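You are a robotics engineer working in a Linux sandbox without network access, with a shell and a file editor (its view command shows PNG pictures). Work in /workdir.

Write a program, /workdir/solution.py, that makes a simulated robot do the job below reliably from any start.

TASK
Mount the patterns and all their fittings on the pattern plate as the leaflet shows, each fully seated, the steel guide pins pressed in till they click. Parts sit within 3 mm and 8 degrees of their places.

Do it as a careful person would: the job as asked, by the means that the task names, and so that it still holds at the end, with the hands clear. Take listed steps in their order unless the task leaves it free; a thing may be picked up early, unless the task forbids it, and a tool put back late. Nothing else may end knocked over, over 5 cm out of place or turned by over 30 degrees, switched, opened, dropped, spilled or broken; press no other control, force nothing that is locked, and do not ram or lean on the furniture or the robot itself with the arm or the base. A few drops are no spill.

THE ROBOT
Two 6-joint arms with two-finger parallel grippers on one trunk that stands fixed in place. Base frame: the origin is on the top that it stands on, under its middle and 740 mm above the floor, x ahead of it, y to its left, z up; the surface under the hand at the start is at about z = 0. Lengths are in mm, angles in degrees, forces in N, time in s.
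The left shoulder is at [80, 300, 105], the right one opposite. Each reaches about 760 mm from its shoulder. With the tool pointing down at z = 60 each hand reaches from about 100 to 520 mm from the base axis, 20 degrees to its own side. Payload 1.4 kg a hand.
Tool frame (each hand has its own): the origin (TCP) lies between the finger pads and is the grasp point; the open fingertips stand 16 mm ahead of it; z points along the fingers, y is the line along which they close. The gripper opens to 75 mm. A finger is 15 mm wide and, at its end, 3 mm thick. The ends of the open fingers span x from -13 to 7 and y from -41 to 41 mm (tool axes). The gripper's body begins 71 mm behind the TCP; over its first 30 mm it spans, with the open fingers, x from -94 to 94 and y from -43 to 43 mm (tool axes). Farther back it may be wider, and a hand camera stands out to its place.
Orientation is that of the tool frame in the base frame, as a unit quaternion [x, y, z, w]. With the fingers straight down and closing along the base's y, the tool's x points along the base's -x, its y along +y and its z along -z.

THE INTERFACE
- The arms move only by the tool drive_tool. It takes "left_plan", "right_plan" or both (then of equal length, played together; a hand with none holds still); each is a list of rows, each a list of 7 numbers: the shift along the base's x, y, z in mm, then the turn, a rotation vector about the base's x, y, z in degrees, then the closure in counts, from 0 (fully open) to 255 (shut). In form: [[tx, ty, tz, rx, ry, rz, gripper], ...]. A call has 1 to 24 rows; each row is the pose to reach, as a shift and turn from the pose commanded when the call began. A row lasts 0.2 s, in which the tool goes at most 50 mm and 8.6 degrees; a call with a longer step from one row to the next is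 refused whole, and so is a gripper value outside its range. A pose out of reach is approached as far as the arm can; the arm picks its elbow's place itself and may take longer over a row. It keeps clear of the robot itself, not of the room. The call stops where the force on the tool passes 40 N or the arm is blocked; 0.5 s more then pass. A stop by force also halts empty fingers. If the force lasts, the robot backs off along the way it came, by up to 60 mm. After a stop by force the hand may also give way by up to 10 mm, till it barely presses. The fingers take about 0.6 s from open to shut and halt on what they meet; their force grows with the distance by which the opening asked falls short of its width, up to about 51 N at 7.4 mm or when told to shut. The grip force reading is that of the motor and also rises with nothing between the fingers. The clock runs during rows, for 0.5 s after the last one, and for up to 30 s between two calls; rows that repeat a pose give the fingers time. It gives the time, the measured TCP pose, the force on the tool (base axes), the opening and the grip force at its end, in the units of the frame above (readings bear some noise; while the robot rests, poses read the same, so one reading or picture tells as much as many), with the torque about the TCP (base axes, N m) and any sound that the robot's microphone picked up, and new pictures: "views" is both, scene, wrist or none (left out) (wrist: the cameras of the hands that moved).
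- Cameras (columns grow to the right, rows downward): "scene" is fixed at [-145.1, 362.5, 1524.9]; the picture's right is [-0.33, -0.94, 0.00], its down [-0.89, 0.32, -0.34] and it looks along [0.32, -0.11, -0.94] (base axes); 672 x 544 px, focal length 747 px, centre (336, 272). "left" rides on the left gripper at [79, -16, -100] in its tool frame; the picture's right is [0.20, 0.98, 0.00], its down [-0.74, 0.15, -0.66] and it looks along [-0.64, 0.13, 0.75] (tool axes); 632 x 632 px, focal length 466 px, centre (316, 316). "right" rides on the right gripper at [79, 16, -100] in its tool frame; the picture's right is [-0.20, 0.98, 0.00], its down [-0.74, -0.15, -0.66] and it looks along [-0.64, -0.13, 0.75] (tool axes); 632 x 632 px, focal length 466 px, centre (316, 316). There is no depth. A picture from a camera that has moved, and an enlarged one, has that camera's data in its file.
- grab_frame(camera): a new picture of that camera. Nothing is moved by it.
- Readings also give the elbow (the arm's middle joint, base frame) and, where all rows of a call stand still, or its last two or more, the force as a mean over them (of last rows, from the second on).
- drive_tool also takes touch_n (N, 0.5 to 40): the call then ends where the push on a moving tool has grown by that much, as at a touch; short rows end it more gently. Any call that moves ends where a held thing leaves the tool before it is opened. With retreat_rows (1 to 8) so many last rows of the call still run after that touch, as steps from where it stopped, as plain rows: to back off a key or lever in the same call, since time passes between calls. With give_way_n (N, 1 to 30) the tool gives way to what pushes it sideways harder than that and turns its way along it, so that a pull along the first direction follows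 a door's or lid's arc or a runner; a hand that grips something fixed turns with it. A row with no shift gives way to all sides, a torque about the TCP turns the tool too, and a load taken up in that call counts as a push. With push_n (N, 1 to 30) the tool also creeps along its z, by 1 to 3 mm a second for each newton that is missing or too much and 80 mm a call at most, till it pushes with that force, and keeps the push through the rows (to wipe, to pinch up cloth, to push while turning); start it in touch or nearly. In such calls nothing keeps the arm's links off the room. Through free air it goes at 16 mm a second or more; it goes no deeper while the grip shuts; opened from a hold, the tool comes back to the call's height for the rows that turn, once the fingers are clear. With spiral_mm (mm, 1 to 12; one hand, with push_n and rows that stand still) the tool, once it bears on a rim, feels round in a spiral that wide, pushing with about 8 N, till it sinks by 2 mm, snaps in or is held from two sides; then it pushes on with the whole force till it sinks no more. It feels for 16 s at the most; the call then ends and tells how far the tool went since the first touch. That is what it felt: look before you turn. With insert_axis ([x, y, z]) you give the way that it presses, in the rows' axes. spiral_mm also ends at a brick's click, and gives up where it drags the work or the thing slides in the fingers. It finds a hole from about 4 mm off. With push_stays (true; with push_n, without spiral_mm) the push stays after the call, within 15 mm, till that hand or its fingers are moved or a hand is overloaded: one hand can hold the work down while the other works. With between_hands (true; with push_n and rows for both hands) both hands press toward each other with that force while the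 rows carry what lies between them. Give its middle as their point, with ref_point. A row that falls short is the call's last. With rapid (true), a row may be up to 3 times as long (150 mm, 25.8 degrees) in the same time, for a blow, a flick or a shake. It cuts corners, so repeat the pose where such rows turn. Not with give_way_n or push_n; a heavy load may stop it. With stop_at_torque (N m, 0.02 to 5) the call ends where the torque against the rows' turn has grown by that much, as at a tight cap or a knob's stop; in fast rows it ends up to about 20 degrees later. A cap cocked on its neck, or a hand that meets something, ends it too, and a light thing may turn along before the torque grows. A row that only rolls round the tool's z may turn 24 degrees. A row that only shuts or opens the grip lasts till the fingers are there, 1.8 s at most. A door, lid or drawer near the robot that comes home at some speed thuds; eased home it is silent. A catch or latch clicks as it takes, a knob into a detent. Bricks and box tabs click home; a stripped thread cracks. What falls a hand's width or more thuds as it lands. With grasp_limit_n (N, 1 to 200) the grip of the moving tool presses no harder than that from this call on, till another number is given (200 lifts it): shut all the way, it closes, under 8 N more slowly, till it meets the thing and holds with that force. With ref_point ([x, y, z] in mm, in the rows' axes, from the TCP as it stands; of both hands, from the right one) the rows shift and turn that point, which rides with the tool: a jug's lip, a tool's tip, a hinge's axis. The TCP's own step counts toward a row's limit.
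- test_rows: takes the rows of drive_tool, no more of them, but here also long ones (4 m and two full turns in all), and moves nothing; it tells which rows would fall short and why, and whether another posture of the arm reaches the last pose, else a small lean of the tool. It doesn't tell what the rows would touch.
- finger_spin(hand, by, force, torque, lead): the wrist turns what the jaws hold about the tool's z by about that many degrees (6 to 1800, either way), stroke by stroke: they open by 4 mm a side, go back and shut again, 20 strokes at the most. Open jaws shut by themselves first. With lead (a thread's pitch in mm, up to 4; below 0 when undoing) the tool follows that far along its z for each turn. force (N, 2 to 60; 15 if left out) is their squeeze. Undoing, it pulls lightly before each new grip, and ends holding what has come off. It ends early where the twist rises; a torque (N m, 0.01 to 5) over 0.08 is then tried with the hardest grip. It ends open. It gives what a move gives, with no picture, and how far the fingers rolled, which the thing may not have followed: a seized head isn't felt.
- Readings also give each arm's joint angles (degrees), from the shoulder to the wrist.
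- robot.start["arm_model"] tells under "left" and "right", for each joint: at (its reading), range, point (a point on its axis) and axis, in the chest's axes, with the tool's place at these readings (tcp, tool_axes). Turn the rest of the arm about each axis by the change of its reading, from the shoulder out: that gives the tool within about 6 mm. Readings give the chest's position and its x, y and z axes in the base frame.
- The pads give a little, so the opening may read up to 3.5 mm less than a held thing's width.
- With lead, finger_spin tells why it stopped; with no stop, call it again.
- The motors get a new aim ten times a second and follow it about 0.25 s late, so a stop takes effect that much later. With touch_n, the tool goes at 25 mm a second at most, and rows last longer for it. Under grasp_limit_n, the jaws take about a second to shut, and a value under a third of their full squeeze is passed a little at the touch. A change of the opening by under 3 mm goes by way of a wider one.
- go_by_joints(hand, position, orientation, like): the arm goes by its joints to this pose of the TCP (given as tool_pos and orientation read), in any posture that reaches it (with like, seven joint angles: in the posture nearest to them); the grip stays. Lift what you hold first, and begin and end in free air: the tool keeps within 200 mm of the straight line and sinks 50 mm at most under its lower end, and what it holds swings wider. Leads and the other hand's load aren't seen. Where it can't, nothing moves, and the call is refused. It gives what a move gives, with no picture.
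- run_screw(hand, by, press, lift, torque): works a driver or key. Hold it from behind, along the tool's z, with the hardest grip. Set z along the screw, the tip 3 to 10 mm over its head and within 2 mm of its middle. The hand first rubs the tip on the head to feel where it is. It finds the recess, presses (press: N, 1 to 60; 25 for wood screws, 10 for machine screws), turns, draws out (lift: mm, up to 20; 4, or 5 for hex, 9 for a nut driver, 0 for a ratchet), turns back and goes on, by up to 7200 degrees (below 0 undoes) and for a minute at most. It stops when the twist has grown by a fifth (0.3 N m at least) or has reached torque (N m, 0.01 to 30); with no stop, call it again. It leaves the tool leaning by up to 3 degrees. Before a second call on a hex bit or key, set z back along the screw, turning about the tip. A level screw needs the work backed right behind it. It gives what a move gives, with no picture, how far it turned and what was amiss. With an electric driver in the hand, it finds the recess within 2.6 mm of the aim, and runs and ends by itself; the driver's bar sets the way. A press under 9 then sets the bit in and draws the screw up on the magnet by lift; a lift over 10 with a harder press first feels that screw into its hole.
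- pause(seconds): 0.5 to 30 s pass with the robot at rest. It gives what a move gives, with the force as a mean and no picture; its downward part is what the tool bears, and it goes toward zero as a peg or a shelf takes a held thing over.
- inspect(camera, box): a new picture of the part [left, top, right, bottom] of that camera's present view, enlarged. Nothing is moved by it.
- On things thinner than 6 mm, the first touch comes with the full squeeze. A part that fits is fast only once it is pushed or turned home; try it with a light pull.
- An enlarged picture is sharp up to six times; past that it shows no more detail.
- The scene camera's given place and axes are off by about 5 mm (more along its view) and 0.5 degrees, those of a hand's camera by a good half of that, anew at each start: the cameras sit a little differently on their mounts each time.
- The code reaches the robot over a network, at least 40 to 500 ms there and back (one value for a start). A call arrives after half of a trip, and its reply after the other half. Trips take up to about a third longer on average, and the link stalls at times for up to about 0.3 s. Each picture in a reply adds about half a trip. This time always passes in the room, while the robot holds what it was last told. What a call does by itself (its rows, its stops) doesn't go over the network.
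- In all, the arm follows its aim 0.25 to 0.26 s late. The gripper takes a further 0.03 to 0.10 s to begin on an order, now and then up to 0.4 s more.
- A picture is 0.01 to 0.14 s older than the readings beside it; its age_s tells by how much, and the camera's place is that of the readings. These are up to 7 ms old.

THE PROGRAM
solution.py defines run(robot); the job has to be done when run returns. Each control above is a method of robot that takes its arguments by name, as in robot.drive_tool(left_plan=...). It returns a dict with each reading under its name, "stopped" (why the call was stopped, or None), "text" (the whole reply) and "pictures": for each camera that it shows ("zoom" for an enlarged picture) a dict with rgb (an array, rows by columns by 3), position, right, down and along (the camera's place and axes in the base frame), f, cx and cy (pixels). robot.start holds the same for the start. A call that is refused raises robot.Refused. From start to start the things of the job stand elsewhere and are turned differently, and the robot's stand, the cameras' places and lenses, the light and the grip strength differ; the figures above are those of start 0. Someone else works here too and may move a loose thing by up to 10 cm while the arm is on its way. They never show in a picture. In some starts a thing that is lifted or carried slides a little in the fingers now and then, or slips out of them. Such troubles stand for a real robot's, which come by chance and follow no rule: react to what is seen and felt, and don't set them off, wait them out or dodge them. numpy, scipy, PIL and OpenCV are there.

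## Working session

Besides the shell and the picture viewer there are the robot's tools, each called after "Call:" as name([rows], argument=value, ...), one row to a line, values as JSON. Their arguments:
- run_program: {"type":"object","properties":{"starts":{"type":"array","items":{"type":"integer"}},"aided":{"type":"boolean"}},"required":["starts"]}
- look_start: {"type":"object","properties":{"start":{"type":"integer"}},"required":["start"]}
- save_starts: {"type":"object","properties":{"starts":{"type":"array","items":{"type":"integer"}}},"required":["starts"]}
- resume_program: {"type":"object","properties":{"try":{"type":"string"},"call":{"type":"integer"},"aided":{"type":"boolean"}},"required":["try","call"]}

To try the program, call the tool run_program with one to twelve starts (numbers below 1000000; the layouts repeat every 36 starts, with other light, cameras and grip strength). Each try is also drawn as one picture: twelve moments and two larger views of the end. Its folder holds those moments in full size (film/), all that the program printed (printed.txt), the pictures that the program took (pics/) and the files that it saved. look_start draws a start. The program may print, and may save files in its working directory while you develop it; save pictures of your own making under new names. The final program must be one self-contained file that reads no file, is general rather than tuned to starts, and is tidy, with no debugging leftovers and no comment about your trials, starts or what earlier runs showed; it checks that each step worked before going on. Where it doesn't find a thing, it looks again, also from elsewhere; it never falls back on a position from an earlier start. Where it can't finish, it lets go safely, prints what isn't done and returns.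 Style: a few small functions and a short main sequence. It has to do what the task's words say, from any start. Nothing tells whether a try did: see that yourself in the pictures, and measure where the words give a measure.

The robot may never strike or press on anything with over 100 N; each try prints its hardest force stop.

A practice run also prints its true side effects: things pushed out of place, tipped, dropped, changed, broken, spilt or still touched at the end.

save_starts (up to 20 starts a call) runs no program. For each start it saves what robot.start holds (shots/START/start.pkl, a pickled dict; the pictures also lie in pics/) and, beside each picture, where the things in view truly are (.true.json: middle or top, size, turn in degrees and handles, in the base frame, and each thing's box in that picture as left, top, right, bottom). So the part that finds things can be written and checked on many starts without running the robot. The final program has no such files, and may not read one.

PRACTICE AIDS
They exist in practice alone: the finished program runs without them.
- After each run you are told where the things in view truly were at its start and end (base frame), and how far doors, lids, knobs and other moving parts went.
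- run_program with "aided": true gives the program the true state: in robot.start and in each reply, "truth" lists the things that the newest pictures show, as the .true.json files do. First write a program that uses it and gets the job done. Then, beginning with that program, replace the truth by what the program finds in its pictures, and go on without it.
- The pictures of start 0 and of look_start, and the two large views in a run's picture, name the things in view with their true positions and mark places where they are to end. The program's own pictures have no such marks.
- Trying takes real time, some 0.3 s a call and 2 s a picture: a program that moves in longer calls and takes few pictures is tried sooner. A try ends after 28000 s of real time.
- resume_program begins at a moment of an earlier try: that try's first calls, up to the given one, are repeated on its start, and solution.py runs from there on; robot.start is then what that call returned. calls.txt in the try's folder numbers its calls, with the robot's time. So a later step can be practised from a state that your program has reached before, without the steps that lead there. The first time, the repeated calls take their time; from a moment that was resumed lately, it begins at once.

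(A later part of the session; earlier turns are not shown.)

```bash
cd /workdir && cat src/a_geom.py src/b_shapes.py src/c_vision.py
```

```text
"""Mount the patterns and their fittings on the pattern plate, in the leaflet's order.

Lengths are in mm and angles in degrees. A pose is a 4 x 4 matrix; joints are
(yaw, shoulder, elbow, wrist pitch, wrist swing, roll).
"""
from collections import Counter
from dataclasses import dataclass, replace
from functools import cache, cached_property
from itertools import islice, product

import cv2
import numpy as np
from numpy.linalg import inv, norm
from scipy.optimize import least_squares
from scipy.spatial import ConvexHull
from scipy.spatial.transform import Rotation

# ---------------------------------------------------------------- geometry

X, Y, Z = 0, 1, 2


def rot(axis, degrees):
    """Rotation matrices about one axis, for any array of angles."""
    angle = np.radians(degrees)
    i, j = (axis + 1) % 3, (axis + 2) % 3
    R = np.zeros(np.shape(angle) + (3, 3))
    R[..., axis, axis] = 1
    R[..., i, i] = R[..., j, j] = np.cos(angle)
    R[..., j, i], R[..., i, j] = np.sin(angle), -np.sin(angle)
    return R


def pose(p=(0, 0, 0), R=np.eye(3)):
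    T = np.zeros(np.broadcast_shapes(np.shape(R)[:-2], np.shape(p)[:-1]) + (4, 4))
    T[..., :3, :3], T[..., :3, 3], T[..., 3, 3] = R, p, 1
    return T


def flat(x, y, z=0, yaw=0):
    return pose((x, y, z), rot(Z, yaw))


def lifted(T, dz):
    return pose(np.multiply.outer(dz, (0, 0, 1))) @ T


def apply(T, points):
    return np.asarray(points, float) @ np.swapaxes(T[..., :3, :3], -1, -2) + T[..., None, :3, 3]


def twist(d):
    """The pose of a shift and a rotation vector."""
    d = np.asarray(d, float)
    return pose(d[..., :3], Rotation.from_rotvec(d[..., 3:], degrees=True).as_matrix())


def untwist(T):
    return np.concatenate([T[..., :3, 3], Rotation.from_matrix(T[..., :3, :3]).as_rotvec(degrees=True)], -1)


def gap(A, B):
    """Shift and turn from pose A to pose B, in the axes they are given in."""
    return untwist(pose(B[..., :3, 3] - A[..., :3, 3], B[..., :3, :3] @ np.swapaxes(A[..., :3, :3], -1, -2)))


def yaw_of(T):
    return np.degrees(np.arctan2(T[0, 1] * -1, T[1, 1]))


# -------------------------------------------------------------- kinematics

SHOULDER, UPPER_ARM, FOREARM, WRIST, HAND = (20, 0, 105), 264, (-60, 0, 245), 74, (44, 0, 166.3)


def links(q):
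    """Poses of upper arm, forearm, wrist and tool in the frame of an arm's foot."""
    q = np.asarray(q, float)
    upper = pose(R=rot(Z, q[..., 0])) @ pose(SHOULDER, rot(Y, q[..., 1]))
    fore = upper @ pose((0, 0, UPPER_ARM), rot(Y, q[..., 2]))
    wrist = fore @ pose(FOREARM, rot(Y, q[..., 3]))
    return upper, fore, wrist, wrist @ pose((0, 0, WRIST), rot(X, q[..., 4]) @ rot(Z, q[..., 5])) @ pose(HAND)


def joints_for(T):
    """Joints that put the tool at T, in the frame of an arm's foot; NaN where it is too far."""
    R = T[..., :3, :3]
    w = T[..., :3, 3] - R @ HAND
    yaw = np.degrees(np.arctan2(w[..., 1], w[..., 0]))
    M = rot(Z, -yaw) @ R
    pitch = np.arctan2(M[..., 0, 2], M[..., 2, 2]) % (2 * np.pi)
    r = np.hypot(w[..., 0], w[..., 1]) - SHOULDER[0] - WRIST * np.sin(pitch)
    z = w[..., 2] - SHOULDER[2] - WRIST * np.cos(pitch)
    fore = norm(FOREARM)
    cosine = (r * r + z * z - UPPER_ARM ** 2 - fore ** 2) / (2 * UPPER_ARM * fore)
    bend = np.arccos(np.where(abs(cosine) < 1, cosine, np.nan))
    shoulder = np.arctan2(r, z) - np.arctan2(fore * np.sin(bend), UPPER_ARM + fore * np.cos(bend))
    elbow = bend + np.arctan2(-FOREARM[0], FOREARM[2])
    swing, roll = np.arcsin(np.clip(-M[..., 1, 2], -1, 1)), np.arctan2(M[..., 1, 0], M[..., 1, 1])
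    return np.degrees(np.stack([np.radians(yaw), shoulder, elbow, pitch - shoulder - elbow, swing, roll], -1))


def pointing(yaw, tilt):
    """Fingers down, leaning by tilt toward the heading yaw, and closing across it."""
    return rot(Z, yaw) @ rot(Y, 180 - np.asarray(tilt))


# ------------------------------------------------------------------ shapes

PLATE_TOP, RECESS_FLOOR, PLAY, RACK_TOP = 20, 14, 0.85, 20
RING = rot(Z, np.arange(0, 360, 10))[:, :, X]


def circle(x, y, radius, z=0):
    return RING * radius + (x, y, z)


def hull(points):
    return cv2.convexHull(points[:, :2].astype(np.float32), returnPoints=False)[:, 0]


def box(x, y, length, width, corner=0.01):
    """The four corner circles of a rounded rectangle."""
    return [(x + i * (length / 2 - corner), y + j * (width / 2 - corner), corner) for i in (-1, 1) for j in (-1, 1)]


def border(circles, grow=0):
    """The convex outline round some circles, counter-clockwise."""
    points = np.vstack([circle(x, y, r + grow) for x, y, r in circles])
    return points[hull(points)]


def slab(circles, top, bottom=0, bevel=1):
    return np.vstack([border(circles, grow) + (0, 0, z) for grow, z in ((0, bottom), (0, top - bevel), (-bevel, top))])


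def lathe(*profile):
    return np.vstack([circle(0, 0, r, z) for r, z in profile])


def arch(radius, width, bottom, top):
    half = circle(0, 0, radius)[:19]
    side = np.vstack([np.c_[half[:, X], half[:, Z], half[:, Y] + top - radius], [(-radius, 0, bottom), (radius, 0, bottom)]])
    return np.vstack([side + (0, y, 0) for y in (-width / 2, width / 2)])


def pin(colour, radius, *profile):
    peg = profile[0][1]
    return Shape(colour, [lathe(*profile), lathe((radius - 1, 0), (radius, 1), (radius, peg))], None, 0, peg)


@dataclass
class Shape:
    colour: str
    solids: list  # convex point sets, the foot at z = 0
    hole: tuple = None  # x and z of the mouth of its hole
    symmetry: int = 360  # the least turn after which it looks the same; 0 if it is round
    peg: float = 0  # the length of its peg, if it is a pin

    @cached_property
    def corners(self):
        points = np.vstack(self.solids)
        return points[ConvexHull(points).vertices]

    @cached_property
    def centre(self):
        return (self.corners.min(0) + self.corners.max(0)) / 2

    @cached_property
    def probes(self):
        """Its corners, and points round its foot."""
        foot = self.corners[hull(self.corners[:, :2])] * (1, 1, 0)
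        return np.vstack([self.corners[::3], between(foot, *along(foot, 6))[:0 if self.peg else None]])

    @cached_property
    def stances(self):
        """Its poses at rest on a level, with its centre over the origin: upright, and for a pin lying."""
        turns = [np.eye(3)]
        if self.peg:
            (shoulder, low), (tip, high) = self.solids[0][[0, len(RING)]][:, [X, Z]]
            turns.append(rot(Y, 90 + np.degrees(np.arctan2(shoulder - tip, high - low))))
        return [pose(np.append(-(R @ self.centre)[:2], -(self.corners @ R[Z]).min()), R) for R in turns]


SHAPES = {
    "sprue base": Shape("yellow", [slab([(0, 0, 23)], 25)], (0, 25), 0),
    "runner bar": Shape("yellow", [slab(box(-8.5, 0, 124, 18, 1.2), 20), slab([(53.5, 0, 17)], 23)], (53.5, 23)),
    "gate block": Shape("yellow", [slab(box(0, 0, 18, 26, 1.2), 18)], None, 180),
    "flange pattern": Shape("red", [slab([(0, 0, 26), (37, 0, 11), (-37, 0, 11)], 18), slab([(0, 0, 19)], 34, 18),
                                    slab([(37, 0, 7.3)], 21.5, 18), slab([(-37, 0, 7.3)], 21.5, 18)], (0, 34), 180),
    "wheel pattern": Shape("red", [slab([(0, 0, 28)], 27.5, 0, 2), slab([(0, 0, 14)], 31, 27)], (0, 31), 0),
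    "bearing pattern": Shape("red", [slab(box(0, 0, 92, 36, 1.2), 16), arch(24.5, 29, 16, 50),
                                     slab([(36.6, 0, 7)], 20, 16), slab([(-36.6, 0, 7)], 20, 16)], None, 180),
    "lever pattern": Shape("red", [slab([(-22.5, 0, 22), (32.5, 0, 12)], 18), slab([(-22.5, 0, 17)], 31, 18),
                                   slab([(32.5, 0, 8.4)], 24, 18)], (-22.5, 31)),
    "core print": pin("black", 6.1, (11.5, 11), (10.5, 30), (9.5, 31)),
    "sprue pin": pin("green", 6.1, (13.5, 11), (10.5, 80), (9.5, 81)),
    "riser pin": pin("blue", 6.1, (15, 11), (13.5, 53), (11, 59), (6, 61.5), (1, 62)),
    "guide pin": pin("steel", 5, (8, 12), (8, 52), (4, 64)),
    "bush": Shape("black", [slab([(0, 0, 14)], 14)], (0, 14), 0),
    "plate": Shape("white", [slab(box(0, 0, 380, 220), PLATE_TOP, 0, 0)]),
    "rack": Shape("wood", [slab(box(0, 0, 253, 122), RACK_TOP, 0, 0)], None, 180),
    "leaflet": Shape("white", [np.array([(147 * s, y, 263 * s) for s in (k / 20, (k + 1) / 20) for y in (-210, 210)])
                               for k in range(20)] + [slab(box(95, 0, 190, 420), 3, 0, 0)]),
}
RACK_HOLES = [(x, y, RACK_TOP) for x in (-97.5, -32.5, 32.5, 97.5) for y in (-32.5, 32.5)]
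BUSHES = [(163, 83), (-163, -83)]

# Where the parts of leaflet steps 2 to 4 lie on the plate: x, y and turn.
RECESSES = [
    ("runner bar", 94.5, 0, 0), ("runner bar", -94.5, 0, 180), ("sprue base", 0, 0, 0),
    ("flange pattern", -78, 62, 0), ("wheel pattern", 78, 64, 0),
    ("bearing pattern", -78, -55, 0), ("lever pattern", 100.5, -58.5, 0),
    *[("gate block", x, y, 0) for x in (-78, 78) for y in (-22.8, 22.8)],
]
WANTED = Counter(kind for kind, *_ in RECESSES) + Counter({"core print": 3, "sprue pin": 1, "riser pin": 2, "guide pin": 2})


def along(polygon, step):
    """Evenly spaced places on a closed polygon: for each, its side and how far along it lies."""
    lengths = norm(np.roll(polygon, -1, 0) - polygon, axis=1) + 1e-9
    ends = np.cumsum(lengths)
    places = np.arange(step / 2, ends[-1], step)
    side = np.searchsorted(ends, places)
    return side, 1 - (ends[side] - places) / lengths[side]


def between(polygon, side, share):
    return polygon[side] + (np.roll(polygon, -1, 0) - polygon)[side] * share[:, None]


def normals(polygon):
    """Outward normals of the sides of a counter-clockwise polygon."""
    d = (np.roll(polygon, -1, 0) - polygon)[:, :2]
    return np.c_[d[:, Y], -d[:, X]] / (norm(d, axis=1, keepdims=True) + 1e-9)


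def outside(polygon, points):
    """About how far the points lie outside a convex polygon; negative inside."""
    n = normals(polygon)
    return (points[:, :2] @ n.T - (n * polygon[:, :2]).sum(1)).max(1)


def recess_edge():
    """Points round the blue recess in the plate's top, and their outward directions."""
    feet = [apply(flat(x, y, 0, turn), solid[solid[:, Z] == 0])
            for kind, x, y, turn in RECESSES for solid in SHAPES[kind].solids]
    outlines = [border([(x, y, PLAY) for x, y, _ in foot]) for foot in feet if len(foot)]
    points, outward = [], []
    for outline in outlines:
        side, share = along(outline, 3)
        p = between(outline, side, share)
        free = np.all([outside(other, p) > 2 for other in outlines if other is not outline], 0)
        points.append(p[free] + (0, 0, PLATE_TOP))
        outward.append(normals(outline)[side][free])
    return np.vstack(points), np.pad(np.vstack(outward), ((0, 0), (0, 1)))


RECESS_EDGE, RECESS_OUTWARD = recess_edge()


@dataclass(eq=False)
class Thing:
    kind: str
    pose: np.ndarray
    floor: float = -10  # what lies below this height is sunk into something
    score: float = 0

    @property
    def shape(self):
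        return SHAPES[self.kind]

    @property
    def solids(self):
        return [apply(self.pose, solid) for solid in self.shape.solids]

    @property
    def middle(self):
        return apply(self.pose, [self.shape.centre])[0]

    @property
    def corners(self):
        return apply(self.pose, self.shape.corners)


def block(xs, ys, z):
    return [(x, y, z) for x in xs for y in ys]


def gripper_solids(opening):
    """The fingers and the body of a gripper in its tool frame, as pairs of rectangles."""
    cuts = [(16, -9, 3), (-12, -32, 8), (-59, -90, 25)]
    fingers = [[block((back, 5), (side * opening / 2, side * (opening / 2 + thick)), z) for z, back, thick in pair]
               for side in (-1, 1) for pair in (cuts[:2], cuts[1:])]
    half = max(45, opening / 2 + 32)
    return np.array(fingers + [[block((-100, 6), (-half, half), z) for z in (-59, -95)]], float)


# ------------------------------------------------------------------ vision


def tint(rgb, colour):
    """How strongly pixels show a colour: about 0 for the table, 1 or more for a part."""
    r, g, b = np.moveaxis(np.log(rgb + 8), -1, 0)
    if colour == "red":
        return (r - g - 0.3) / 0.6
    if colour == "yellow":
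        return (g - b - 0.3) / 0.7
    if colour == "blue":
        return (b - r + 0.1) / 0.5
    if colour == "green":
        return (g - r + 0.1) / 0.7
    if colour == "black":
        return -r
    if colour == "wood":
        return 2 * r - b
    return g + (b - r)


class View:
    """A picture with the true pose of its camera."""

    def __init__(self, picture, camera):
        self.rgb = cv2.GaussianBlur(picture["rgb"].astype(np.float32), (0, 0), 0.7)
        self.focal, self.centre = picture["f"], np.array([picture["cx"], picture["cy"]]) - 0.5
        self.camera = camera
        self.open = np.ones(self.rgb.shape[:2], np.uint8)

    def local(self, points):
        return (points - self.camera[:3, 3]) @ self.camera[:3, :3]

    def pixels(self, local):
        return self.centre + self.focal * local[..., :2] / np.maximum(local[..., 2:], 5)

    def project(self, points):
        return self.pixels(self.local(points))

    def ground(self, uv, z):
        """Where the rays of these pixels meet the level z."""
        rays = np.insert((np.asarray(uv) - self.centre) / self.focal, 2, 1, -1) @ self.camera[:3, :3].T
        return self.camera[:3, 3] + rays * (z - self.camera[Z, 3]) / np.minimum(rays[..., 2:], -1e-3)

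    def paint(self, image, solids, value, margin=0):
        for solid in solids:
            local = self.local(solid.reshape(-1, 3))
            ahead, behind = local[local[:, Z] > 20], local[local[:, Z] <= 20, None]
            if len(ahead):
                cut = ahead + (behind - ahead) * (20 - ahead[:, Z:]) / (behind - ahead)[..., Z:]
                uv = self.pixels(np.vstack([ahead, *cut])).clip(-8000, 8000)
                corners = np.round(uv[hull(uv)] * 4).astype(np.int32)
                cv2.fillConvexPoly(image, corners, value, shift=2)
                if margin:
                    cv2.polylines(image, [corners], True, value, 2 * margin, shift=2)
        return image


def read(image, uv, smooth=cv2.INTER_NEAREST):
    """The image's values at these pixels; 0 beyond its edge."""
    flat_uv = uv.reshape(-1, uv.shape[-2], 2).astype(np.float32)
    return cv2.remap(image, flat_uv, None, smooth).reshape(uv.shape[:-1] + image.shape[2:])


@dataclass
class Edges:
    points: np.ndarray  # in the thing's own frame
    outward: np.ndarray  # in the picture
    coloured: np.ndarray  # whether the thing's colour ends there


def part_edges(view, thing):
    """A thing's silhouette, and the mouth of its hole."""
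    shape = thing.shape
    curves = shape.solids + ([circle(shape.hole[0], 0, 7, shape.hole[1])] if shape.hole else [])
    pixels = [view.project(apply(thing.pose, curve)) for curve in curves]
    orders = [hull(uv) for uv in pixels]
    polygons = [uv[order] for uv, order in zip(pixels, orders)]
    rows = []
    for k, polygon in enumerate(polygons):
        side, share = along(polygon, np.clip(np.ptp(polygon, axis=0).max() / 30, 1.5, 4))
        solid = k < len(shape.solids)
        free = np.ones(len(side), bool)
        for j in range(len(shape.solids) * solid):
            free &= (j == k) | (outside(polygons[j], between(polygon, side, share)) > 1)
        coloured = solid and shape.colour != "steel" and (k == 0 or shape.hole is not None or shape.symmetry > 0)
        points = between(curves[k][orders[k]], side, share)
        rows.append(np.c_[points, normals(polygon)[side], np.full(len(side), coloured)][free])
    rows = np.vstack(rows)
    rows = rows[apply(thing.pose, rows[:, :3])[:, Z] > thing.floor]
    return Edges(rows[:, :3], rows[:, 3:5], rows[:, 5] > 0)


def plate_edges(view, plate):
    """The recess and the rim of the plate's top."""
    rim = border(box(0, 0, 380, 220))
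    side, share = along(rim, 6)
    points = np.vstack([RECESS_EDGE, between(rim, side, share) + (0, 0, PLATE_TOP)])
    outward = np.vstack([RECESS_OUTWARD, np.pad(normals(rim)[side], ((0, 0), (0, 1)))])
    tangent = view.project(apply(plate.pose, points + outward @ rot(Z, 90))) - view.project(apply(plate.pose, points))
    tangent /= norm(tangent, axis=1, keepdims=True) + 1e-9
    return Edges(points, np.c_[tangent[:, Y], -tangent[:, X]], np.arange(len(points)) < len(RECESS_EDGE))


def edge_offsets(view, uv, edges, colour, reach):
    """How far outward the picture's edge lies from each pixel, and whether there is one."""
    steps = np.arange(-reach - 3, reach + 3.1, 0.5)
    profile = read(view.rgb, uv[:, None] + edges.outward[:, None] * steps[:, None], cv2.INTER_LINEAR)
    light = (profile + 30) ** 2.3
    slope = 43 * norm(np.gradient(light, axis=1), axis=2) / light.mean((1, 2))[:, None]
    shade = tint(profile, colour)
    ends = np.clip((np.roll(shade, 5, 1) - np.roll(shade, -5, 1)) / 0.4, 0, 1)
    peak = (slope >= np.roll(slope, 1, 1)) & (slope >= np.roll(slope, -1, 1)) & (abs(steps) <= reach)
    worth = peak * np.minimum(slope, 4) * np.where(edges.coloured[:, None], ends, 1)
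    best = (worth * np.exp(-(steps / reach) ** 2)).argmax(1).clip(1, len(steps) - 2)
    before, at, after = (slope[np.arange(len(uv)), best + k] for k in (-1, 0, 1))
    offset = steps[best] + 0.5 * np.clip((before - after) / (2 * (before - 2 * at + after) - 1e-6), -1, 1)
    return offset, worth[np.arange(len(uv)), best] > 1


def unhidden(view, thing, others):
    """Where a thing's outline can be seen: neither behind one of the others nor against its own colour."""
    distance = np.inf if thing.kind in ("plate", "rack") else norm(view.local(thing.middle))
    hiding = [t for t in others if t is not thing and t.kind not in ("plate", "rack")
              and (norm(view.local(t.middle)) < distance or t.shape.colour == thing.shape.colour)]
    mask = view.paint(view.open.copy(), [solid for t in hiding for solid in t.solids], 0)
    return cv2.erode(mask, np.ones((5, 5)), borderValue=0)


def edge_pulls(view, thing, visible, reach, axes):
    """For each visible point of a thing's outline: how a move of the thing shifts it, and where the edge lies."""
    edges = (plate_edges if thing.kind == "plate" else part_edges)(view, thing)
    points = apply(thing.pose, edges.points)
    if not len(points):
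        return np.zeros((0, 10))
    uv, local = view.project(points), view.local(points)
    offset, found = edge_offsets(view, uv, edges, "blue" if thing.kind == "plate" else thing.shape.colour, reach)
    counted = edges.coloured | (thing.shape.colour == "steel")
    pull = np.c_[edges.outward, -(edges.outward * local[:, :2]).sum(1) / local[:, Z]] * view.focal / local[:, 2:]
    pull = pull @ view.camera[:3, :3].T @ axes[:3, :3]
    rows = np.c_[pull, np.radians(np.cross(apply(inv(axes), points), pull)), offset, found & (counted | (reach < 6)),
                 counted, np.maximum(1, 0.5 * view.focal / local[:, Z])]
    return rows[(read(visible, uv) > 0) & (local[:, Z] > 30)]


@dataclass
class Fit:
    move: np.ndarray
    share: float  # of the visible outline that lies on an edge in the picture
    count: int
    spread: np.ndarray  # covariance of shift and turn


def fit(view, things, sigma, reach, axes=None, others=()):
    """The move that puts the outlines of some things, together, onto the edges in the picture.

    sigma tells how far they may be off, as shift and turn in the frame `axes`.
    """
    axes = pose(things[0].middle) if axes is None else axes
    masks = [unhidden(view, thing, others) for thing in things]
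    prior, moved, move = np.diag(1 / np.square(sigma, dtype=float)), np.zeros(6), np.eye(4)
    for reach in [*np.geomspace(reach, 2, 2 + int(np.log2(reach))), 2]:
        rows = np.vstack([edge_pulls(view, replace(t, pose=move @ t.pose), m, reach, axes) for t, m in zip(things, masks)])
        if len(rows) < 8:
            return Fit(np.eye(4), 0, 0, inv(prior))
        J, (offset, found, counted, tolerance) = rows[:, :6], rows[:, 6:].T
        step = np.zeros(6)
        for scale in np.maximum(reach / np.array([1, 2, 3, 4, 4]), 0.6):
            weight = found / (1 + ((offset - J @ step) / scale) ** 2) ** 2 / (2 * scale) ** 2
            information = J.T @ (J * weight[:, None]) + prior
            step = np.linalg.solve(information, J.T @ (weight * offset) - prior @ moved)
        moved += step
        move = axes @ twist(moved) @ inv(axes)
    on_edge = found * (abs(offset - J @ step) < tolerance)
    return Fit(move, on_edge @ counted / max(counted.sum(), 1), int(on_edge.sum()), inv(information))


def contrast(view, image, poses, inner, outer):
    """For each pose, by how much the image is higher at the inner points than at the outer ones."""
    scores = []
    for chunk in np.array_split(poses, 1 + len(poses) // 2000):
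        within, beyond = (view.project(apply(chunk, points)) for points in (inner, outer))
        steps = (read(image, within) - read(image, beyond)).clip(-0.6, 0.6)
        scores.append((steps * read(view.open, within) * read(view.open, beyond)).mean(1))
    return np.concatenate(scores)


def recess_match(view, poses):
    blue = cv2.GaussianBlur(tint(view.rgb, "blue").clip(0, 1), (0, 0), 2)
    return contrast(view, blue, poses, *((RECESS_EDGE + RECESS_OUTWARD * d)[::4] for d in (-5, 6)))


def leaflet_match(view, poses):
    slope = pose(R=rot(Y, -60.8))
    sheet = border(box(150, 0, 300, 420))
    side, share = along(sheet, 30)
    edge, outward = between(sheet, side, share), np.pad(normals(sheet)[side], ((0, 0), (0, 1)))
    return contrast(view, tint(view.rgb, "white"), poses, *(apply(slope, edge + outward * d) for d in (-9, 9)))


def grid(*ranges):
    """All combinations of values from the ranges, each given as first, last and step."""
    return np.stack(np.meshgrid(*[np.arange(a, b + step / 2, step) for a, b, step in ranges]), -1).reshape(-1, len(ranges))


def best_place(view, kind, match, guesses):
    """The thing at the best of some guesses (x, y, turn), refined."""
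    for finer in (np.zeros((1, 3)), grid((-14, 14, 2), (-14, 14, 2), (-4, 4, 1))):
        guesses = guesses + finer
        poses = pose(np.insert(guesses[:, :2], 2, 0, 1), rot(Z, guesses[:, 2]))
        scores = match(view, poses)
        guesses = guesses[[scores.argmax()]]
    return Thing(kind, poses[scores.argmax()], score=scores.max())


def find_plate(view):
    """The plate's rough pose, sought round the blue in the picture."""
    places = np.insert(grid((150, 620, 8), (-600, 600, 8)), 2, PLATE_TOP, 1)
    blue = read(tint(view.rgb, "blue") * view.open, view.project(places))
    places = places[np.argsort(-blue)[:500], :2]
    return best_place(view, "plate", recess_match, np.array([(x, y, yaw) for x, y in places for yaw in range(0, 360, 5)]))


def find_leaflet(view):
    return best_place(view, "leaflet", leaflet_match, grid((450, 750, 12), (-600, 600, 12), (-24, 24, 4)))


def find_table(view):
    """How far the wooden top reaches: lowest and highest x and y."""
    xs, ys = np.arange(-400, 1300, 10), np.arange(-1400, 1400, 10)
    uv = view.project(np.stack(np.broadcast_arrays(xs[:, None], ys, 0), -1))
    chroma = np.diff(np.log(read(view.rgb, uv) + 8), axis=2)
    near = chroma[(xs > 0) & (xs < 500)][:, abs(ys) < 400].reshape(-1, 2)
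    wood = norm(chroma - np.median(near[near.sum(1) < -0.25], 0), axis=2) < 0.11
    wood = cv2.morphologyEx(wood.astype(np.uint8), cv2.MORPH_OPEN, np.ones((3, 3)))
    spans = [values[wood.sum(axis) > 18] for values, axis in ((xs, 1), (ys, 0))]
    return np.array([max(np.split(span, 1 + np.flatnonzero(np.diff(span) > 250)), key=len)[[0, -1]] for span in spans]).T
```

```bash
cd /workdir && cat src/d_arm.py src/e_room.py
```

```text
# -------------------------------------------------------------------- arms

SLACK = np.array([0.2, 0.45, 0.6, 0.4, 0.3, 0.3])  # how far friction leaves each joint behind
TUCKED = np.array([0, -20, 85, 70, 0, 0])
WIDE_OPEN = 75
RANDOM = np.random.default_rng(0)


class Failure(Exception):
    """A step did not work; it may be tried again."""


def camera_pose(picture):
    axes = np.array([picture["right"], picture["down"], picture["along"]]).T
    return pose(picture["position"], Rotation.from_matrix(axes).as_matrix())


def column(x, y, radius, bottom, top):
    return lathe((radius, bottom), (radius, top))[::3] + (x, y, 0)


class Arm:
    """One arm, with the errors of its foot, its joints and its camera mount as far as they are known."""

    def __init__(self, robot, name):
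        self.robot, self.name = robot, name
        self.side = 1 if name == "left" else -1
        self.foot = pose((60, 300 * self.side, 0))
        self.low = np.array([-160 - 12 * self.side, -88, 8, -86, -87, -117])
        self.high = np.array([160 - 12 * self.side, 116, 173, 86, 87, 117])
        model = robot.start["arm_model"][name]
        tool = pose(np.add(model["tcp"], robot.start["chest position"]), np.transpose(model["tool_axes"]))
        self.lens = robot.start["pictures"][name]
        self.mount = twist(untwist(inv(tool) @ camera_pose(self.lens)))
        self.errors = np.zeros(18)
        self.note(robot.start)
        self.aim, self.rest, self.opening = self.q, self.q, WIDE_OPEN
        self.held, self.hold = None, None  # the thing in the hand, and its pose in the tool frame

    def note(self, reply):
        a, s = reply[self.name + "_joint angles"], self.side
        rough = links([-s * a[0], a[1], a[3], a[4], s * (90 - a[5]), -s * a[6]])[3]
        self.q = joints_for(pose(reply[self.name + "_tool_pos"] - self.foot[:3, 3], rough[:3, :3]))
        self.width = reply[self.name + "_grip_width"]
        self.reply = reply

    def frames(self, q, errors=None):
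        errors = self.errors if errors is None else errors
        return [self.foot @ twist(errors[:6]) @ T for T in links(q + errors[6:12])]

    def tool(self, q=None):
        return self.frames(self.q if q is None else q)[3]

    def camera(self, q, errors=None):
        errors = self.errors if errors is None else errors
        return self.frames(q, errors)[3] @ self.mount @ twist(errors[12:])

    def joints(self, T, spare=3):
        """Joint readings at which the tool is truly at T; NaN where it can't be."""
        q = joints_for(inv(self.foot @ twist(self.errors[:6])) @ T) - self.errors[6:12]
        return np.where(((q > self.low + spare) & (q < self.high - spare)).all(-1, keepdims=True), q, np.nan)

    def solids(self, q):
        """Rough solids round the arm, for what it hides and what it may bump."""
        upper, fore, wrist, tool = self.frames(q)
        return [apply(upper, column(0, 0, 55, -45, 300)), apply(fore, column(-35, 0, 62, -35, 270)),
                apply(wrist, column(0, 0, 50, -30, 95)), apply(tool, column(-44, 0, 36, -200, -95)),
                apply(tool, column(88, -18 * self.side, 20, -132, -96))]

    def drive(self, path, **options):
        """Send the joints through the path, a row for each entry. Tells whether it ran to its end."""
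        for first in range(0, len(path), 24):
            rows = path[first:first + 24]
            closure = np.clip(3.4 * (WIDE_OPEN - self.opening), 0, 255)
            plan = np.c_[gap(links(self.aim)[3], links(rows)[3]), np.full(len(rows), closure)]
            self.note(self.robot.drive_tool(**{self.name + "_plan": plan.tolist()}, **options))
            if self.reply["stopped"] or "out of reach" in self.reply["text"]:
                self.aim = self.q
                return False
            self.aim = rows[-1]
        return True

    def follow(self, *legs, speed=40, rest=2, **options):
        """Run along joint paths one after the other, easing in and out of each."""
        rows, start = [], self.aim
        for leg in legs:
            leg = np.vstack([start, leg])
            dense = blend(leg, np.linspace(0, len(leg) - 1, 200))
            T = links(dense)[3]
            steps = gap(T[:-1], T[1:])
            loads = [norm(steps[:, :3], axis=1) / speed, norm(steps[:, 3:], axis=1) / 7, abs(np.diff(dense, axis=0)).max(1) / 7]
            effort = np.cumsum(np.r_[0, np.max(loads, 0) + 1e-6])
            ramp = np.arange(int(effort[-1] + 1.2) + (2 if effort[-1] > 1 else 0))
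            pace = np.minimum(np.minimum(ramp, ramp[::-1]) + 1, 3)
            rows.append(blend(dense, np.interp(np.cumsum(pace) / pace.sum() * effort[-1], effort, np.arange(200))))
            start = leg[-1]
        return self.drive(np.vstack(rows + [start] * rest), **options)

    def glide(self, T, keep=1, **options):
        """Move the tool straight to T, keeping a share of the lead that the aim has over the joints."""
        here, shares = self.tool(), np.linspace(0, 1, 6)[1:, None]
        steps = gap(here, T) * shares
        path = self.joints(pose(here[:3, 3] + steps[:, :3], twist(steps)[:, :3, :3] @ here[:3, :3]), 0)
        if np.isnan(path).any() or not self.follow(path + (self.aim - self.q) * (1 - shares * (1 - keep)), **{"rest": 0, **options}):
            raise Failure("the hand was stopped short")

    def grip(self, opening):
        self.opening = opening
        self.drive(np.array([self.aim] * 2))

    def look(self, others=()):
        """A picture of the hand's camera, in which the robot itself is masked."""
        picture = self.robot.grab_frame(camera=self.name)["pictures"][self.name]
        self.q = joints_for(inv(self.foot) @ camera_pose(picture) @ inv(self.mount))
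        view = View(picture, self.camera(self.q))
        view.arm, view.q = self, self.q
        if self.held:
            self.held.pose = self.tool() @ self.hold
        view.paint(view.open, apply(self.tool(), gripper_solids(self.width).reshape(-1, 8, 3)), 0, 5)
        view.paint(view.open, self.solids(self.q)[:1] + list(others), 0)
        return view


def blend(path, at):
    """Points of a path at fractional indices."""
    return np.stack([np.interp(at, np.arange(len(path)), values) for values in np.transpose(path)], -1)


# --------------------------------------------------------------- obstacles

MAP_CORNER, MAP_SIZE = np.array([-400, -1000]), (2000, 1400)
MAST = [column(0, 0, 55, 0, 50), column(0, 0, 42, 50, 130)] + [column(-20 * k, 0, 32, 100 + 54 * k, 170 + 60 * k) for k in range(11)]
FEET = [column(60, y, 48, 0, 150) for y in (300, -300)]


def surface(solid, step):
    """Points on the sides of a solid that is given as two rectangles."""
    rings = []
    for share in np.linspace(0, 1, 2 + int(norm(solid[0] - solid[1], axis=1).min() / step)):
        ring = (solid[0] + share * (solid[1] - solid[0]))[[0, 1, 3, 2]]
        rings += [ring, between(ring, *along(ring, step))]
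    return np.vstack(rings)


def gripper_probes(opening):
    """Points on the fingertips, and on the rest of the gripper."""
    solids = gripper_solids(opening)
    underside = np.insert(grid((-90, 0, 15), (-40, 40, 16)), 2, -59, 1)
    return np.vstack([surface(s, 5) for s in solids[[0, 2]]]), np.vstack([surface(s, 14) for s in solids[[1, 3, 4]]] + [underside])


class Room:
    """The heights of all that stands on the table."""

    def __init__(self, solids):
        self.solids, self.maps = sorted(solids, key=lambda s: s[:, Z].max()), {}

    def heights(self, margin):
        if margin not in self.maps:
            self.maps[margin] = heights = np.full(MAP_SIZE, min(margin, 8), np.int16)
            for solid in self.solids:
                corners = np.round((solid[hull(solid[:, :2]), :2] - MAP_CORNER) * 4).astype(np.int32)
                top = int(np.ceil(solid[:, Z].max() + margin))
                cv2.fillConvexPoly(heights, corners, top, shift=2)
                cv2.polylines(heights, [corners], True, top, int(2 * margin), shift=2)
        return self.maps[margin]

    def clear(self, points, margin):
        """Whether all points of each set keep the margin."""
        cells = (np.nan_to_num(points[..., :2]) - MAP_CORNER + 0.5).astype(int).clip(0, (MAP_SIZE[1] - 1, MAP_SIZE[0] - 1))
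        return (points[..., Z] >= self.heights(margin)[cells[..., Y], cells[..., X]]).all(-1)

    def admits(self, arm, q, opening, margin, load=None):
        """For each set of joints, whether the arm and its load (points in the tool frame) keep the margin."""
        good = ~np.isnan(q).any(-1)
        tips, rest = gripper_probes(opening)
        for points, extra in ((tips, 0), (load, 0), (rest, 2)):
            if points is not None and good.any():
                good[good] = self.clear(apply(arm.tool(q[good]), points), margin + extra)
        if good.any():
            good[good] = self.clear(np.concatenate(arm.solids(q[good])[1:], -2), margin + 2)
        return good


def routes(arm, start, goal):
    """Joint paths from start to goal, the low ones first and then ever higher and wider ones."""
    def raised(q, share):
        return q + share * (TUCKED - q) * (0, 1, 1, 1, 0.5, 0)

    yield [goal]
    ends = arm.tool(np.array([start, goal]))
    for rise in (0, 20, 45, 80):
        yield [*arm.joints(lifted(ends, ends[:, Z, 3].max() + rise - ends[:, Z, 3])), goal]
    for share in (0.1, 0.2, 0.35, 0.6, 1):
        yield [raised((start + goal) / 2, share), goal]
        yield [raised(start, share), raised(goal, share), goal]
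    for _ in range(40):
        yield [raised(q, RANDOM.uniform(0.1, 1)) + RANDOM.normal(0, (8, 8, 8, 8, 20, 20)) for q in (start, goal)] + [goal]


def find_route(arm, room, goal, load=None):
    """The corners of a path that keeps well clear of everything once it has left its ends."""
    for margin, leeway in ((16, 5), (8, 5), (3, 5), (8, 30), (8, 70)):
        for route in routes(arm, arm.q, goal):
            corners = np.vstack([arm.q, route])
            if not ((corners[1:-1] > arm.low) & (corners[1:-1] < arm.high)).all():
                continue
            lengths = np.r_[0, np.cumsum(abs(np.diff(corners, axis=0)) @ (9, 8, 6, 4, 3, 1.5) + 1)]
            path = blend(corners, np.interp(np.arange(0, lengths[-1], 18), lengths, np.arange(len(corners))))
            place = arm.tool(path)[:, :3, 3]
            gone, left = norm(place - place[0], axis=1), norm(place - place[-1], axis=1)
            checked = ((gone > leeway) | (place[:, Z] < place[0, Z] - 5)) & (left > 5)
            near = np.minimum(gone, left) < 30
            if room.admits(arm, path[checked & ~near], arm.opening, margin, load).all() \
                    and room.admits(arm, path[checked & near], arm.opening, 2, load).all():
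                return corners[1:]
    raise Failure("no free way for the arm")
```

```bash
cd /workdir && cat src/f_survey.py src/g_find.py
```

```text
# ---------------------------------------------------- calibration and survey

ARM_DOUBT = np.array([8, 8, 4, 1, 1, 2, 0.01, 3, 3, 3, 3, 3, 2.5, 2.5, 4, 0.4, 0.4, 0.4])
UNSEEN = [slab(box(290, 0, 900, 1900), 100)]
FOLDED = np.array([0, -30, 75, 75, 0, 0])


@dataclass
class Sighting:
    arm: Arm
    q: np.ndarray
    local: np.ndarray  # the plate's pose in the camera's frame
    weight: np.ndarray


def adjust(arms, plate, sightings):
    """Find the arms' errors and the plate's place that explain all sightings best."""
    q, weights = np.array([s.q for s in sightings]), np.array([s.weight for s in sightings])
    measured, doubt = inv([s.local for s in sightings]), np.r_[ARM_DOUBT, ARM_DOUBT, 30, 30, 10]

    def misfit(x):
        cameras = np.zeros((len(q), 4, 4))
        for k, arm in enumerate(arms):
            own = [s.arm is arm for s in sightings]
            cameras[own] = arm.camera(q[own], x[18 * k:18 * k + 18])
        errors = untwist(measured @ inv(cameras) @ plate.pose @ flat(*x[36:38], 0, x[38]))
        return np.r_[(weights @ errors[..., None]).ravel(), x / doubt]

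    start = np.r_[arms[0].errors, arms[1].errors, 0, 0, 0]
    x = least_squares(misfit, start, x_scale=doubt, loss="soft_l1", f_scale=2.5, max_nfev=12).x
    arms[0].errors, arms[1].errors = x[:18], x[18:36]
    plate.pose = plate.pose @ flat(*x[36:38], 0, x[38])


class Bench:
    """The robot and all that is known of what stands before it."""

    def __init__(self, robot):
        self.robot = robot
        self.arms = [Arm(robot, "left"), Arm(robot, "right")]
        self.plate, self.things, self.mounted, self.sightings, self.unseen = None, [], [], [], UNSEEN
        self.last_seen, first = {}, self.overview(robot.start)
        self.table, self.leaflet = find_table(first), find_leaflet(first)

    def overview(self, reply=None):
        picture = (reply or self.robot.grab_frame(camera="scene"))["pictures"]["scene"]
        return View(picture, camera_pose(picture))

    def walls(self):
        """Walls and other furniture may begin a little beyond the table's far edge and ends."""
        (_, right), (back, left) = self.table
        return [slab(box(x, y, length, width), 2000) for x, y, length, width in
                ((back + 190, 0, 400, 3000), (300, max(left + 100, 430) + 500, 2000, 1000), (300, min(right - 100, -430) - 500, 2000, 1000))]

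    def missing(self):
        return WANTED - Counter(thing.kind for thing in self.things)

    def loose(self):
        return [thing for thing in self.things if thing.kind in WANTED and thing not in self.mounted]

    def level(self, point):
        """The height of what lies under a point; None where no part can be."""
        low, high = self.table
        if (point[:2] < low - 40).any() or (point[:2] > high + 40).any() or min(norm(point[:2] - a.foot[:2, 3]) for a in self.arms) < 50:
            return None
        boards = [thing for thing in self.things if thing.kind in ("plate", "rack")]
        return PLATE_TOP * any((abs(apply(inv(t.pose), [point])[0]) < t.shape.corners.max(0))[:2].all() for t in boards)

    def other(self, arm):
        return self.arms[arm is self.arms[0]]

    def room(self, arm=None, without=None):
        """All that an arm must keep clear of, the other arm at its rest included."""
        standing = [solid for thing in self.things if thing is not without for solid in thing.solids]
        idle = self.other(arm).solids(self.other(arm).rest) if arm else []
        return Room(MAST + FEET + self.walls() + self.leaflet.solids + self.unseen + standing + idle)

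    def travel(self, arm, goal, room=None):
        """Bring an arm to a joint setting, with the other one out of its way."""
        if goal is not arm.rest:
            self.park(self.other(arm))
        load = arm.held and apply(arm.hold, arm.held.shape.probes)
        if not arm.follow(find_route(arm, room or self.room(arm, arm.held), goal, load)):
            raise Failure("the arm was stopped on its way")

    def park(self, arm):
        if abs(arm.rest - arm.q).max() > 8:
            self.travel(arm, arm.rest)

    def choose_rest(self, arm, swings):
        """Let the arm rest folded up, swung outward by the first of these angles for which there is room."""
        options = FOLDED + np.outer(swings, (arm.side, 0, 0, 0, 0, 0))
        arm.rest = options[np.append(Room(self.walls()).admits(arm, options[:-1], WIDE_OPEN, 25), True).argmax()]

    def look(self, arm):
        idle = self.other(arm)
        return arm.look(MAST + FEET + idle.solids(idle.q))


def viewpoints(arm, room, targets, near, far, count=8000):
    """Joint settings in free air from which the hand's camera looks at one of the targets."""
    distance, heading, dip, roll, aside = RANDOM.uniform((near, 0, 35, 0, -12), (far, 360, 88, 360, 12), (count, 5)).T
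    sight = pose(RANDOM.choice(targets, count), rot(Z, heading) @ rot(Y, 90 + dip) @ rot(Z, roll))
    cameras = sight @ pose(np.outer(distance, (0, 0, -1)), rot(Y, aside) @ rot(X, -16))
    q = arm.joints(cameras @ inv(arm.mount @ twist(arm.errors[12:])))
    q = q[(abs(q[:, 0]) < 120) & (q[:, 1] > -40) & (abs(q[:, 4]) < 70) & (q[:, 2] < 140) & (q[:, 3] > -20)]
    return q[room.admits(arm, q, WIDE_OPEN, 25)]


def sees(arm, q, points, border_px=20):
    """For each joint setting and point, the distance at which the open hand's camera sees it; else infinity."""
    blank = View(arm.lens, arm.mount @ twist(arm.errors[12:]))
    mask = cv2.erode(blank.paint(blank.open, gripper_solids(WIDE_OPEN), 0), np.ones((2 * border_px, 2 * border_px)), borderValue=0)
    cameras = arm.camera(q)
    local = apply(inv(cameras), points)
    distance = norm(local, axis=-1)
    steep = cameras[:, None, Z, 3] - points[:, Z] > 0.42 * distance
    return np.where((read(mask, blank.pixels(local)) > 0) & (local[..., Z] > 60) & steep, distance, np.inf)


def tour(start, stops):
    """The stops in an order that keeps the moves short."""
    stops = list(stops)
    while stops:
        start = stops.pop(int(np.argmin([norm((stop - start) * (2, 1, 1, 1, 1, 1)) for stop in stops])))
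        yield start


def sight_plate(view, plate, swing):
    """Fit the plate in a view whose camera may be turned by up to swing degrees from where it is thought."""
    turns = grid(*[(-swing, swing, swing / 8)] * 2, (-swing, swing, swing / 3))
    poses = view.camera @ twist(np.c_[0 * turns, turns]) @ inv(view.camera) @ plate.pose
    rough = Thing("plate", poses[recess_match(view, poses).argmax()])
    found = fit(view, [rough], (20, 20, 20, 4, 4, 4), 16, rough.pose)
    if found.share < 0.6 or found.count < 150:
        return None
    local = inv(view.camera) @ found.move @ rough.pose
    unsteady = untwist(inv(local) @ twist(np.diag([0.25] * 3 + [0.05] * 3)) @ local)
    return Sighting(view.arm, view.q, local, np.linalg.cholesky(inv(4 * found.spread + unsteady.T @ unsteady)).T)


def views_from(bench, arm, room, stops):
    """A view from each of the stops that the arm can get to."""
    for q in stops:
        try:
            bench.travel(arm, q, room)
        except Failure:
            continue
        yield bench.look(arm)


def calibrate(bench, arm, count=10):
    """Look at the plate from many postures, and learn from that where the arm truly is."""
    room, done, views = bench.room(arm), [], []
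    edge = apply(bench.plate.pose, RECESS_EDGE[::10])
    stops = viewpoints(arm, room, edge, 200, 520, 24000)
    distance = sees(arm, stops, edge, 40)
    worth = (350 / np.maximum(distance, 350)).mean(1)
    stops = stops[np.argsort(-worth)[:len(stops) // 3]]
    chosen = [stops[0]]
    while len(chosen) < count:
        chosen.append(stops[norm((stops[:, None] - chosen) * (1.5, 1.5, 1, 1, 0.7, 0.5), axis=2).min(1).argmax()])
    for view in views_from(bench, arm, room, tour(chosen[0], chosen)):
        views.append(view)
        seen = sight_plate(view, bench.plate, 11 if len(done) < 4 else 5)
        if seen:
            done.append(seen)
            adjust(bench.arms, bench.plate, bench.sightings + done)
    bench.sightings += done
    for view in views:
        view.camera = arm.camera(view.q)
    return views


def sweep(bench, arm, places, times, limit=12):
    """Views that show each of the places several times, from different sides."""
    room = bench.room(arm)
    stops = viewpoints(arm, room, places, 260, 520, 12000)
    eyes = arm.camera(stops)[:, :3, 3]
    worth = np.clip((700 - sees(arm, stops, places, 12)) / 250, 0, 1)
    wanted, chosen = np.full(len(places), float(times)), []
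    while len(chosen) < limit:
        gain = np.minimum(worth, wanted) @ wanted ** 2
        best = gain.argmax()
        if gain[best] < 0.015 * len(places):
            break
        chosen.append(stops[best])
        wanted = np.maximum(wanted - worth[best], 0)
        worth *= np.clip(norm(eyes - eyes[best], axis=1) / 120, 0, 1)[:, None] ** 0.3
    return views_from(bench, arm, room, tour(arm.q, chosen))


def territory(bench, arm):
    """Places on the table that this arm is to search."""
    low, high = bench.table
    places = np.insert(grid((low[X] + 20, high[X] - 60, 30), (low[Y] + 40, high[Y] - 40, 30)), 2, 20, 1)
    own, other = (norm(places[:, :2] - a.foot[:2, 3], axis=1) for a in (arm, bench.other(arm)))
    return places[(own > 70) & (own < 740) & (own < other + 60)]


# ------------------------------------------------------- finding the parts

BEARINGS = RING[::2, :2]
RESTING = (12, 12, 2, 1.5, 1.5, 12)  # how far a guess at a resting thing may be off


def patches(view):
    """The outline of each patch that stands out from the table, with the colours that a part there may have."""
    r, g, b = np.moveaxis(np.log(view.rgb + 8), -1, 0)
    red, gold = r - g, g - b
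    table = ((view.open > 0) & (abs(red + gold - 0.5) < 0.3) & (abs(red - gold) < 0.2))[::4, ::4]
    red0, gold0, light0 = (np.median(np.append(a[::4, ::4][table], usual)) for a, usual in ((red, 0.22), (gold, 0.22), (r, 5)))
    grey = (red + gold < (red0 + gold0) / 2) & (red + gold > -0.5) & (red > -0.3)
    masks = [(red - red0 > 0.25, ["red"]), ((gold - gold0 > 0.25) & (abs(red - red0) < 0.3), ["yellow"]),
             ((red < -0.3) & (gold > 0), ["green"]), ((red + gold < -0.5) & (gold < 0), ["blue"]),
             (grey, ["black", "steel"]), (grey & (r < light0 - 0.5), ["black"])]
    inner = cv2.erode(view.open, np.ones((5, 5)), borderValue=0)
    for mask, colours in masks:
        mask = cv2.morphologyEx(mask.astype(np.uint8) & view.open, cv2.MORPH_OPEN, np.ones((3, 3)))
        for contour in cv2.findContours(mask, cv2.RETR_EXTERNAL, cv2.CHAIN_APPROX_NONE)[0]:
            outline = contour[:, 0].astype(float)
            if len(outline) > 12 and read(inner, outline).mean() > 0.85:
                yield outline, colours


def match_outline(view, outline, points, stance, level, turns):
    """The resting pose in which the points cover the outline best, and by how many mm they miss it."""
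    reach = (outline @ BEARINGS.T).max(0) + 0.5
    anchor = apply(stance, points).mean(0)
    uv = np.tile(outline.mean(0), (len(turns), 1))
    for _ in range(3):
        places = view.ground(uv, level + anchor[Z])
        poses = pose(places, rot(Z, turns)) @ pose(-anchor) @ stance
        miss = reach - (view.project(apply(poses, points)) @ BEARINGS.T).max(1)
        uv += 2 * miss @ BEARINGS / len(BEARINGS)
    miss = np.sqrt((miss ** 2).mean(1)) * view.local(places)[:, Z] / view.focal
    return poses[miss.argmin()], miss.min()


def guesses(bench, view, outline, kinds):
    """Things that would look like the outline, the likeliest first."""
    found = []
    for kind in kinds:
        shape = SHAPES[kind]
        for lying, stance in enumerate(shape.stances):
            turns = np.arange(0, 360 if lying else shape.symmetry or 1, 6)
            cap = shape.corners[shape.corners[:, Z] > 2 * shape.centre[Z] - 1]
            for points in [shape.corners] + [cap] * (shape.colour == "steel" and not lying):
                for level in (0, PLATE_TOP):
                    sunk = shape.peg * (level > 0 and not lying)
                    T, miss = match_outline(view, outline, points, stance, level - sunk, turns)
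                    thing = Thing(kind, T, level if sunk else -10)
                    if miss < (9 if lying and shape.colour == "steel" else 5) and bench.level(thing.middle) == level:
                        found.append((miss, thing))
    return [thing for _, thing in sorted(found, key=lambda entry: entry[0])[:3]]


def showing(view, thing, others):
    """How much of a thing a view shows."""
    if view.local(thing.middle)[Z] < 60:
        return 0
    uv = view.project(thing.corners)
    return read(view.open, uv).mean() > 0.4 and read(unhidden(view, thing, others), uv).mean()


def confirm(thing, views, others=(), reach=10):
    """Slide and turn a resting thing to where the nearest views show it, and score how well they agree."""
    nearest = sorted(views, key=lambda view: norm(view.local(thing.middle)))
    fits = [fit(view, [thing], RESTING, reach, others=others) for view in islice((v for v in nearest if showing(v, thing, others) > 0.7), 4)]
    thing.score = sum(found.share for found in fits) / (len(fits) + 0.25)
    fits = [found for found in fits if found.share > 0.5]
    if fits:
        axes, free = pose(thing.middle), [X, Y, 5]
        weights = np.array([inv(found.spread + np.eye(6))[free][:, free] for found in fits])
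        moves = np.array([untwist(inv(axes) @ found.move @ axes)[free] for found in fits])
        x, y, turn = np.linalg.solve(weights.sum(0), np.einsum("nij,nj->i", weights, moves))
        thing.pose = axes @ flat(x, y, 0, turn) @ inv(axes) @ thing.pose
    return thing


def overlap(a, b):
    """Whether the centre of one thing lies within the other."""
    return any(outside(t.corners[hull(t.corners[:, :2])], other.middle[None])[0] < 2 for t, other in ((a, b), (b, a)))


def identify(bench, views):
    """Add the parts that the views show and that are not yet known."""
    found, parts = [], [t for t in bench.things if t.kind not in ("plate", "rack")]
    for view in views:
        known = parts + [t for t in found if t.score > 0.7]
        taken = view.paint(np.zeros_like(view.open), bench.leaflet.solids + [s for t in known for s in t.solids], 1, 4)
        for outline, colours in patches(view):
            if read(taken, outline).mean() < 0.6:
                options = guesses(bench, view, outline, [kind for kind in WANTED if SHAPES[kind].colour in colours])
                found += [confirm(thing, views, known) for thing in options]
    for thing in sorted(found, key=lambda t: -t.score):
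        if thing.score > (0.45 if thing.kind in bench.missing() else 0.65) and not any(overlap(thing, t) for t in parts):
            parts.append(thing)
            bench.things.append(thing)
            if len(views) < 20: print("    new", thing.kind, thing.middle, round(thing.score, 2), round(thing.pose[Z, Z], 1))  #DBG


def observe(bench, view, wanted=None):
    """Bring the loose parts up to date with a close view."""
    for thing in bench.loose():
        if thing is not view.arm.held and norm(view.local(thing.middle)) < 350 and showing(view, thing, bench.things) > 0.6:
            seen = confirm(replace(thing), [view], [t for t in bench.things if t is not thing], 16)
            if seen.score > 0.4:
                thing.pose = seen.pose
            elif thing is wanted or sum(t.kind == thing.kind for t in bench.things) > WANTED[thing.kind]:
                print("    gone", thing.kind, thing.middle, round(seen.score, 2))  #DBG
                bench.things.remove(thing)
    identify(bench, [view])


def search(bench, kind, near=None):
    """Look for a part: first round where it was, and then all over the table."""
    for radius in (130, 260, np.inf)[2 * (near is None):]:
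        for arm in sorted(bench.arms, key=lambda arm: near is not None and norm(near - arm.foot[:3, 3])):
            places = territory(bench, arm)
            places = places if near is None else places[norm(places - near, axis=1) < radius]
            if len(places):
                identify(bench, list(sweep(bench, arm, places, 2)))
            if kind not in bench.missing():
                return


def locate_plate(bench):
    """Find the plate with the fixed camera, swinging the arms aside where they hide it."""
    plates = [find_plate(bench.overview(bench.robot.start))]
    for swings in ((70, 35, 0), (0,), (105, 50), (35, 0)):
        for arm in bench.arms:
            bench.choose_rest(arm, swings)
            bench.park(arm)
        plates.append(find_plate(bench.overview()))
        if max(plate.score for plate in plates) > 0.22:
            break
    for arm in bench.arms:
        bench.choose_rest(arm, (70, 35, 0))
    return max(plates, key=lambda plate: plate.score)


def survey(bench):
    """Learn where the arms truly are, and where everything stands."""
    for arm in bench.arms:
        arm.follow(arm.q + (TUCKED - arm.q) * (0, 0.5, 0.5, 0.5, 0, 0))
    bench.plate = plate = locate_plate(bench)
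    leaflet, views = inv(plate.pose) @ bench.leaflet.pose, []
    for arm in bench.arms:
        views += calibrate(bench, arm)
        bench.leaflet.pose = plate.pose @ leaflet
        views += sweep(bench, arm, territory(bench, arm), 2)
    for view in views:
        view.camera = view.arm.camera(view.q)
    bench.mounted = [plate] + [Thing("bush", plate.pose @ flat(x, y, PLATE_TOP), PLATE_TOP) for x, y in BUSHES]
    bench.things = bench.mounted + find_rack(bench, views)
    identify(bench, views[::-1])
    bench.unseen = []


def find_rack(bench, views):
    """The rack, as the brightest patch of wood in a map put together from the views."""
    places = np.stack(np.broadcast_arrays(np.arange(-150, 900, 4)[:, None], np.arange(-950, 950, 4), RACK_TOP), -1)
    total, count = np.zeros((2, *places.shape[:2]))
    for view in views:
        r, g, b = np.moveaxis(np.log(view.rgb + 8), -1, 0)
        wood = (view.open > 0) & (r - b > 0.2) & (r - g < 0.4) & (g - b < 0.7)
        if wood.any():
            uv, local = view.project(places), view.local(places)
            weight = read(wood.astype(np.uint8), uv) * (local[..., Z] > 60) / norm(local, axis=2) ** 2
            total += weight * (read(g, uv) - np.percentile(g[wood], 35) > 0.25)
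            count += weight
    bright = cv2.morphologyEx((total > 0.6 * count + 1e-7).astype(np.uint8), cv2.MORPH_OPEN, np.ones((7, 7)))
    options = []
    for contour in cv2.findContours(bright, cv2.RETR_EXTERNAL, cv2.CHAIN_APPROX_NONE)[0]:
        (x, y), size, turn = cv2.minAreaRect(places[contour[:, 0, 1], contour[:, 0, 0], :2].astype(np.float32))
        options.append((norm(np.sort(size) - (122, 253)), flat(x, y, 0, turn + 90 * (size[0] < size[1]))))
    return [Thing("rack", T, score=miss) for miss, T in sorted(options, key=lambda option: option[0])[:1] if miss < 80]
```

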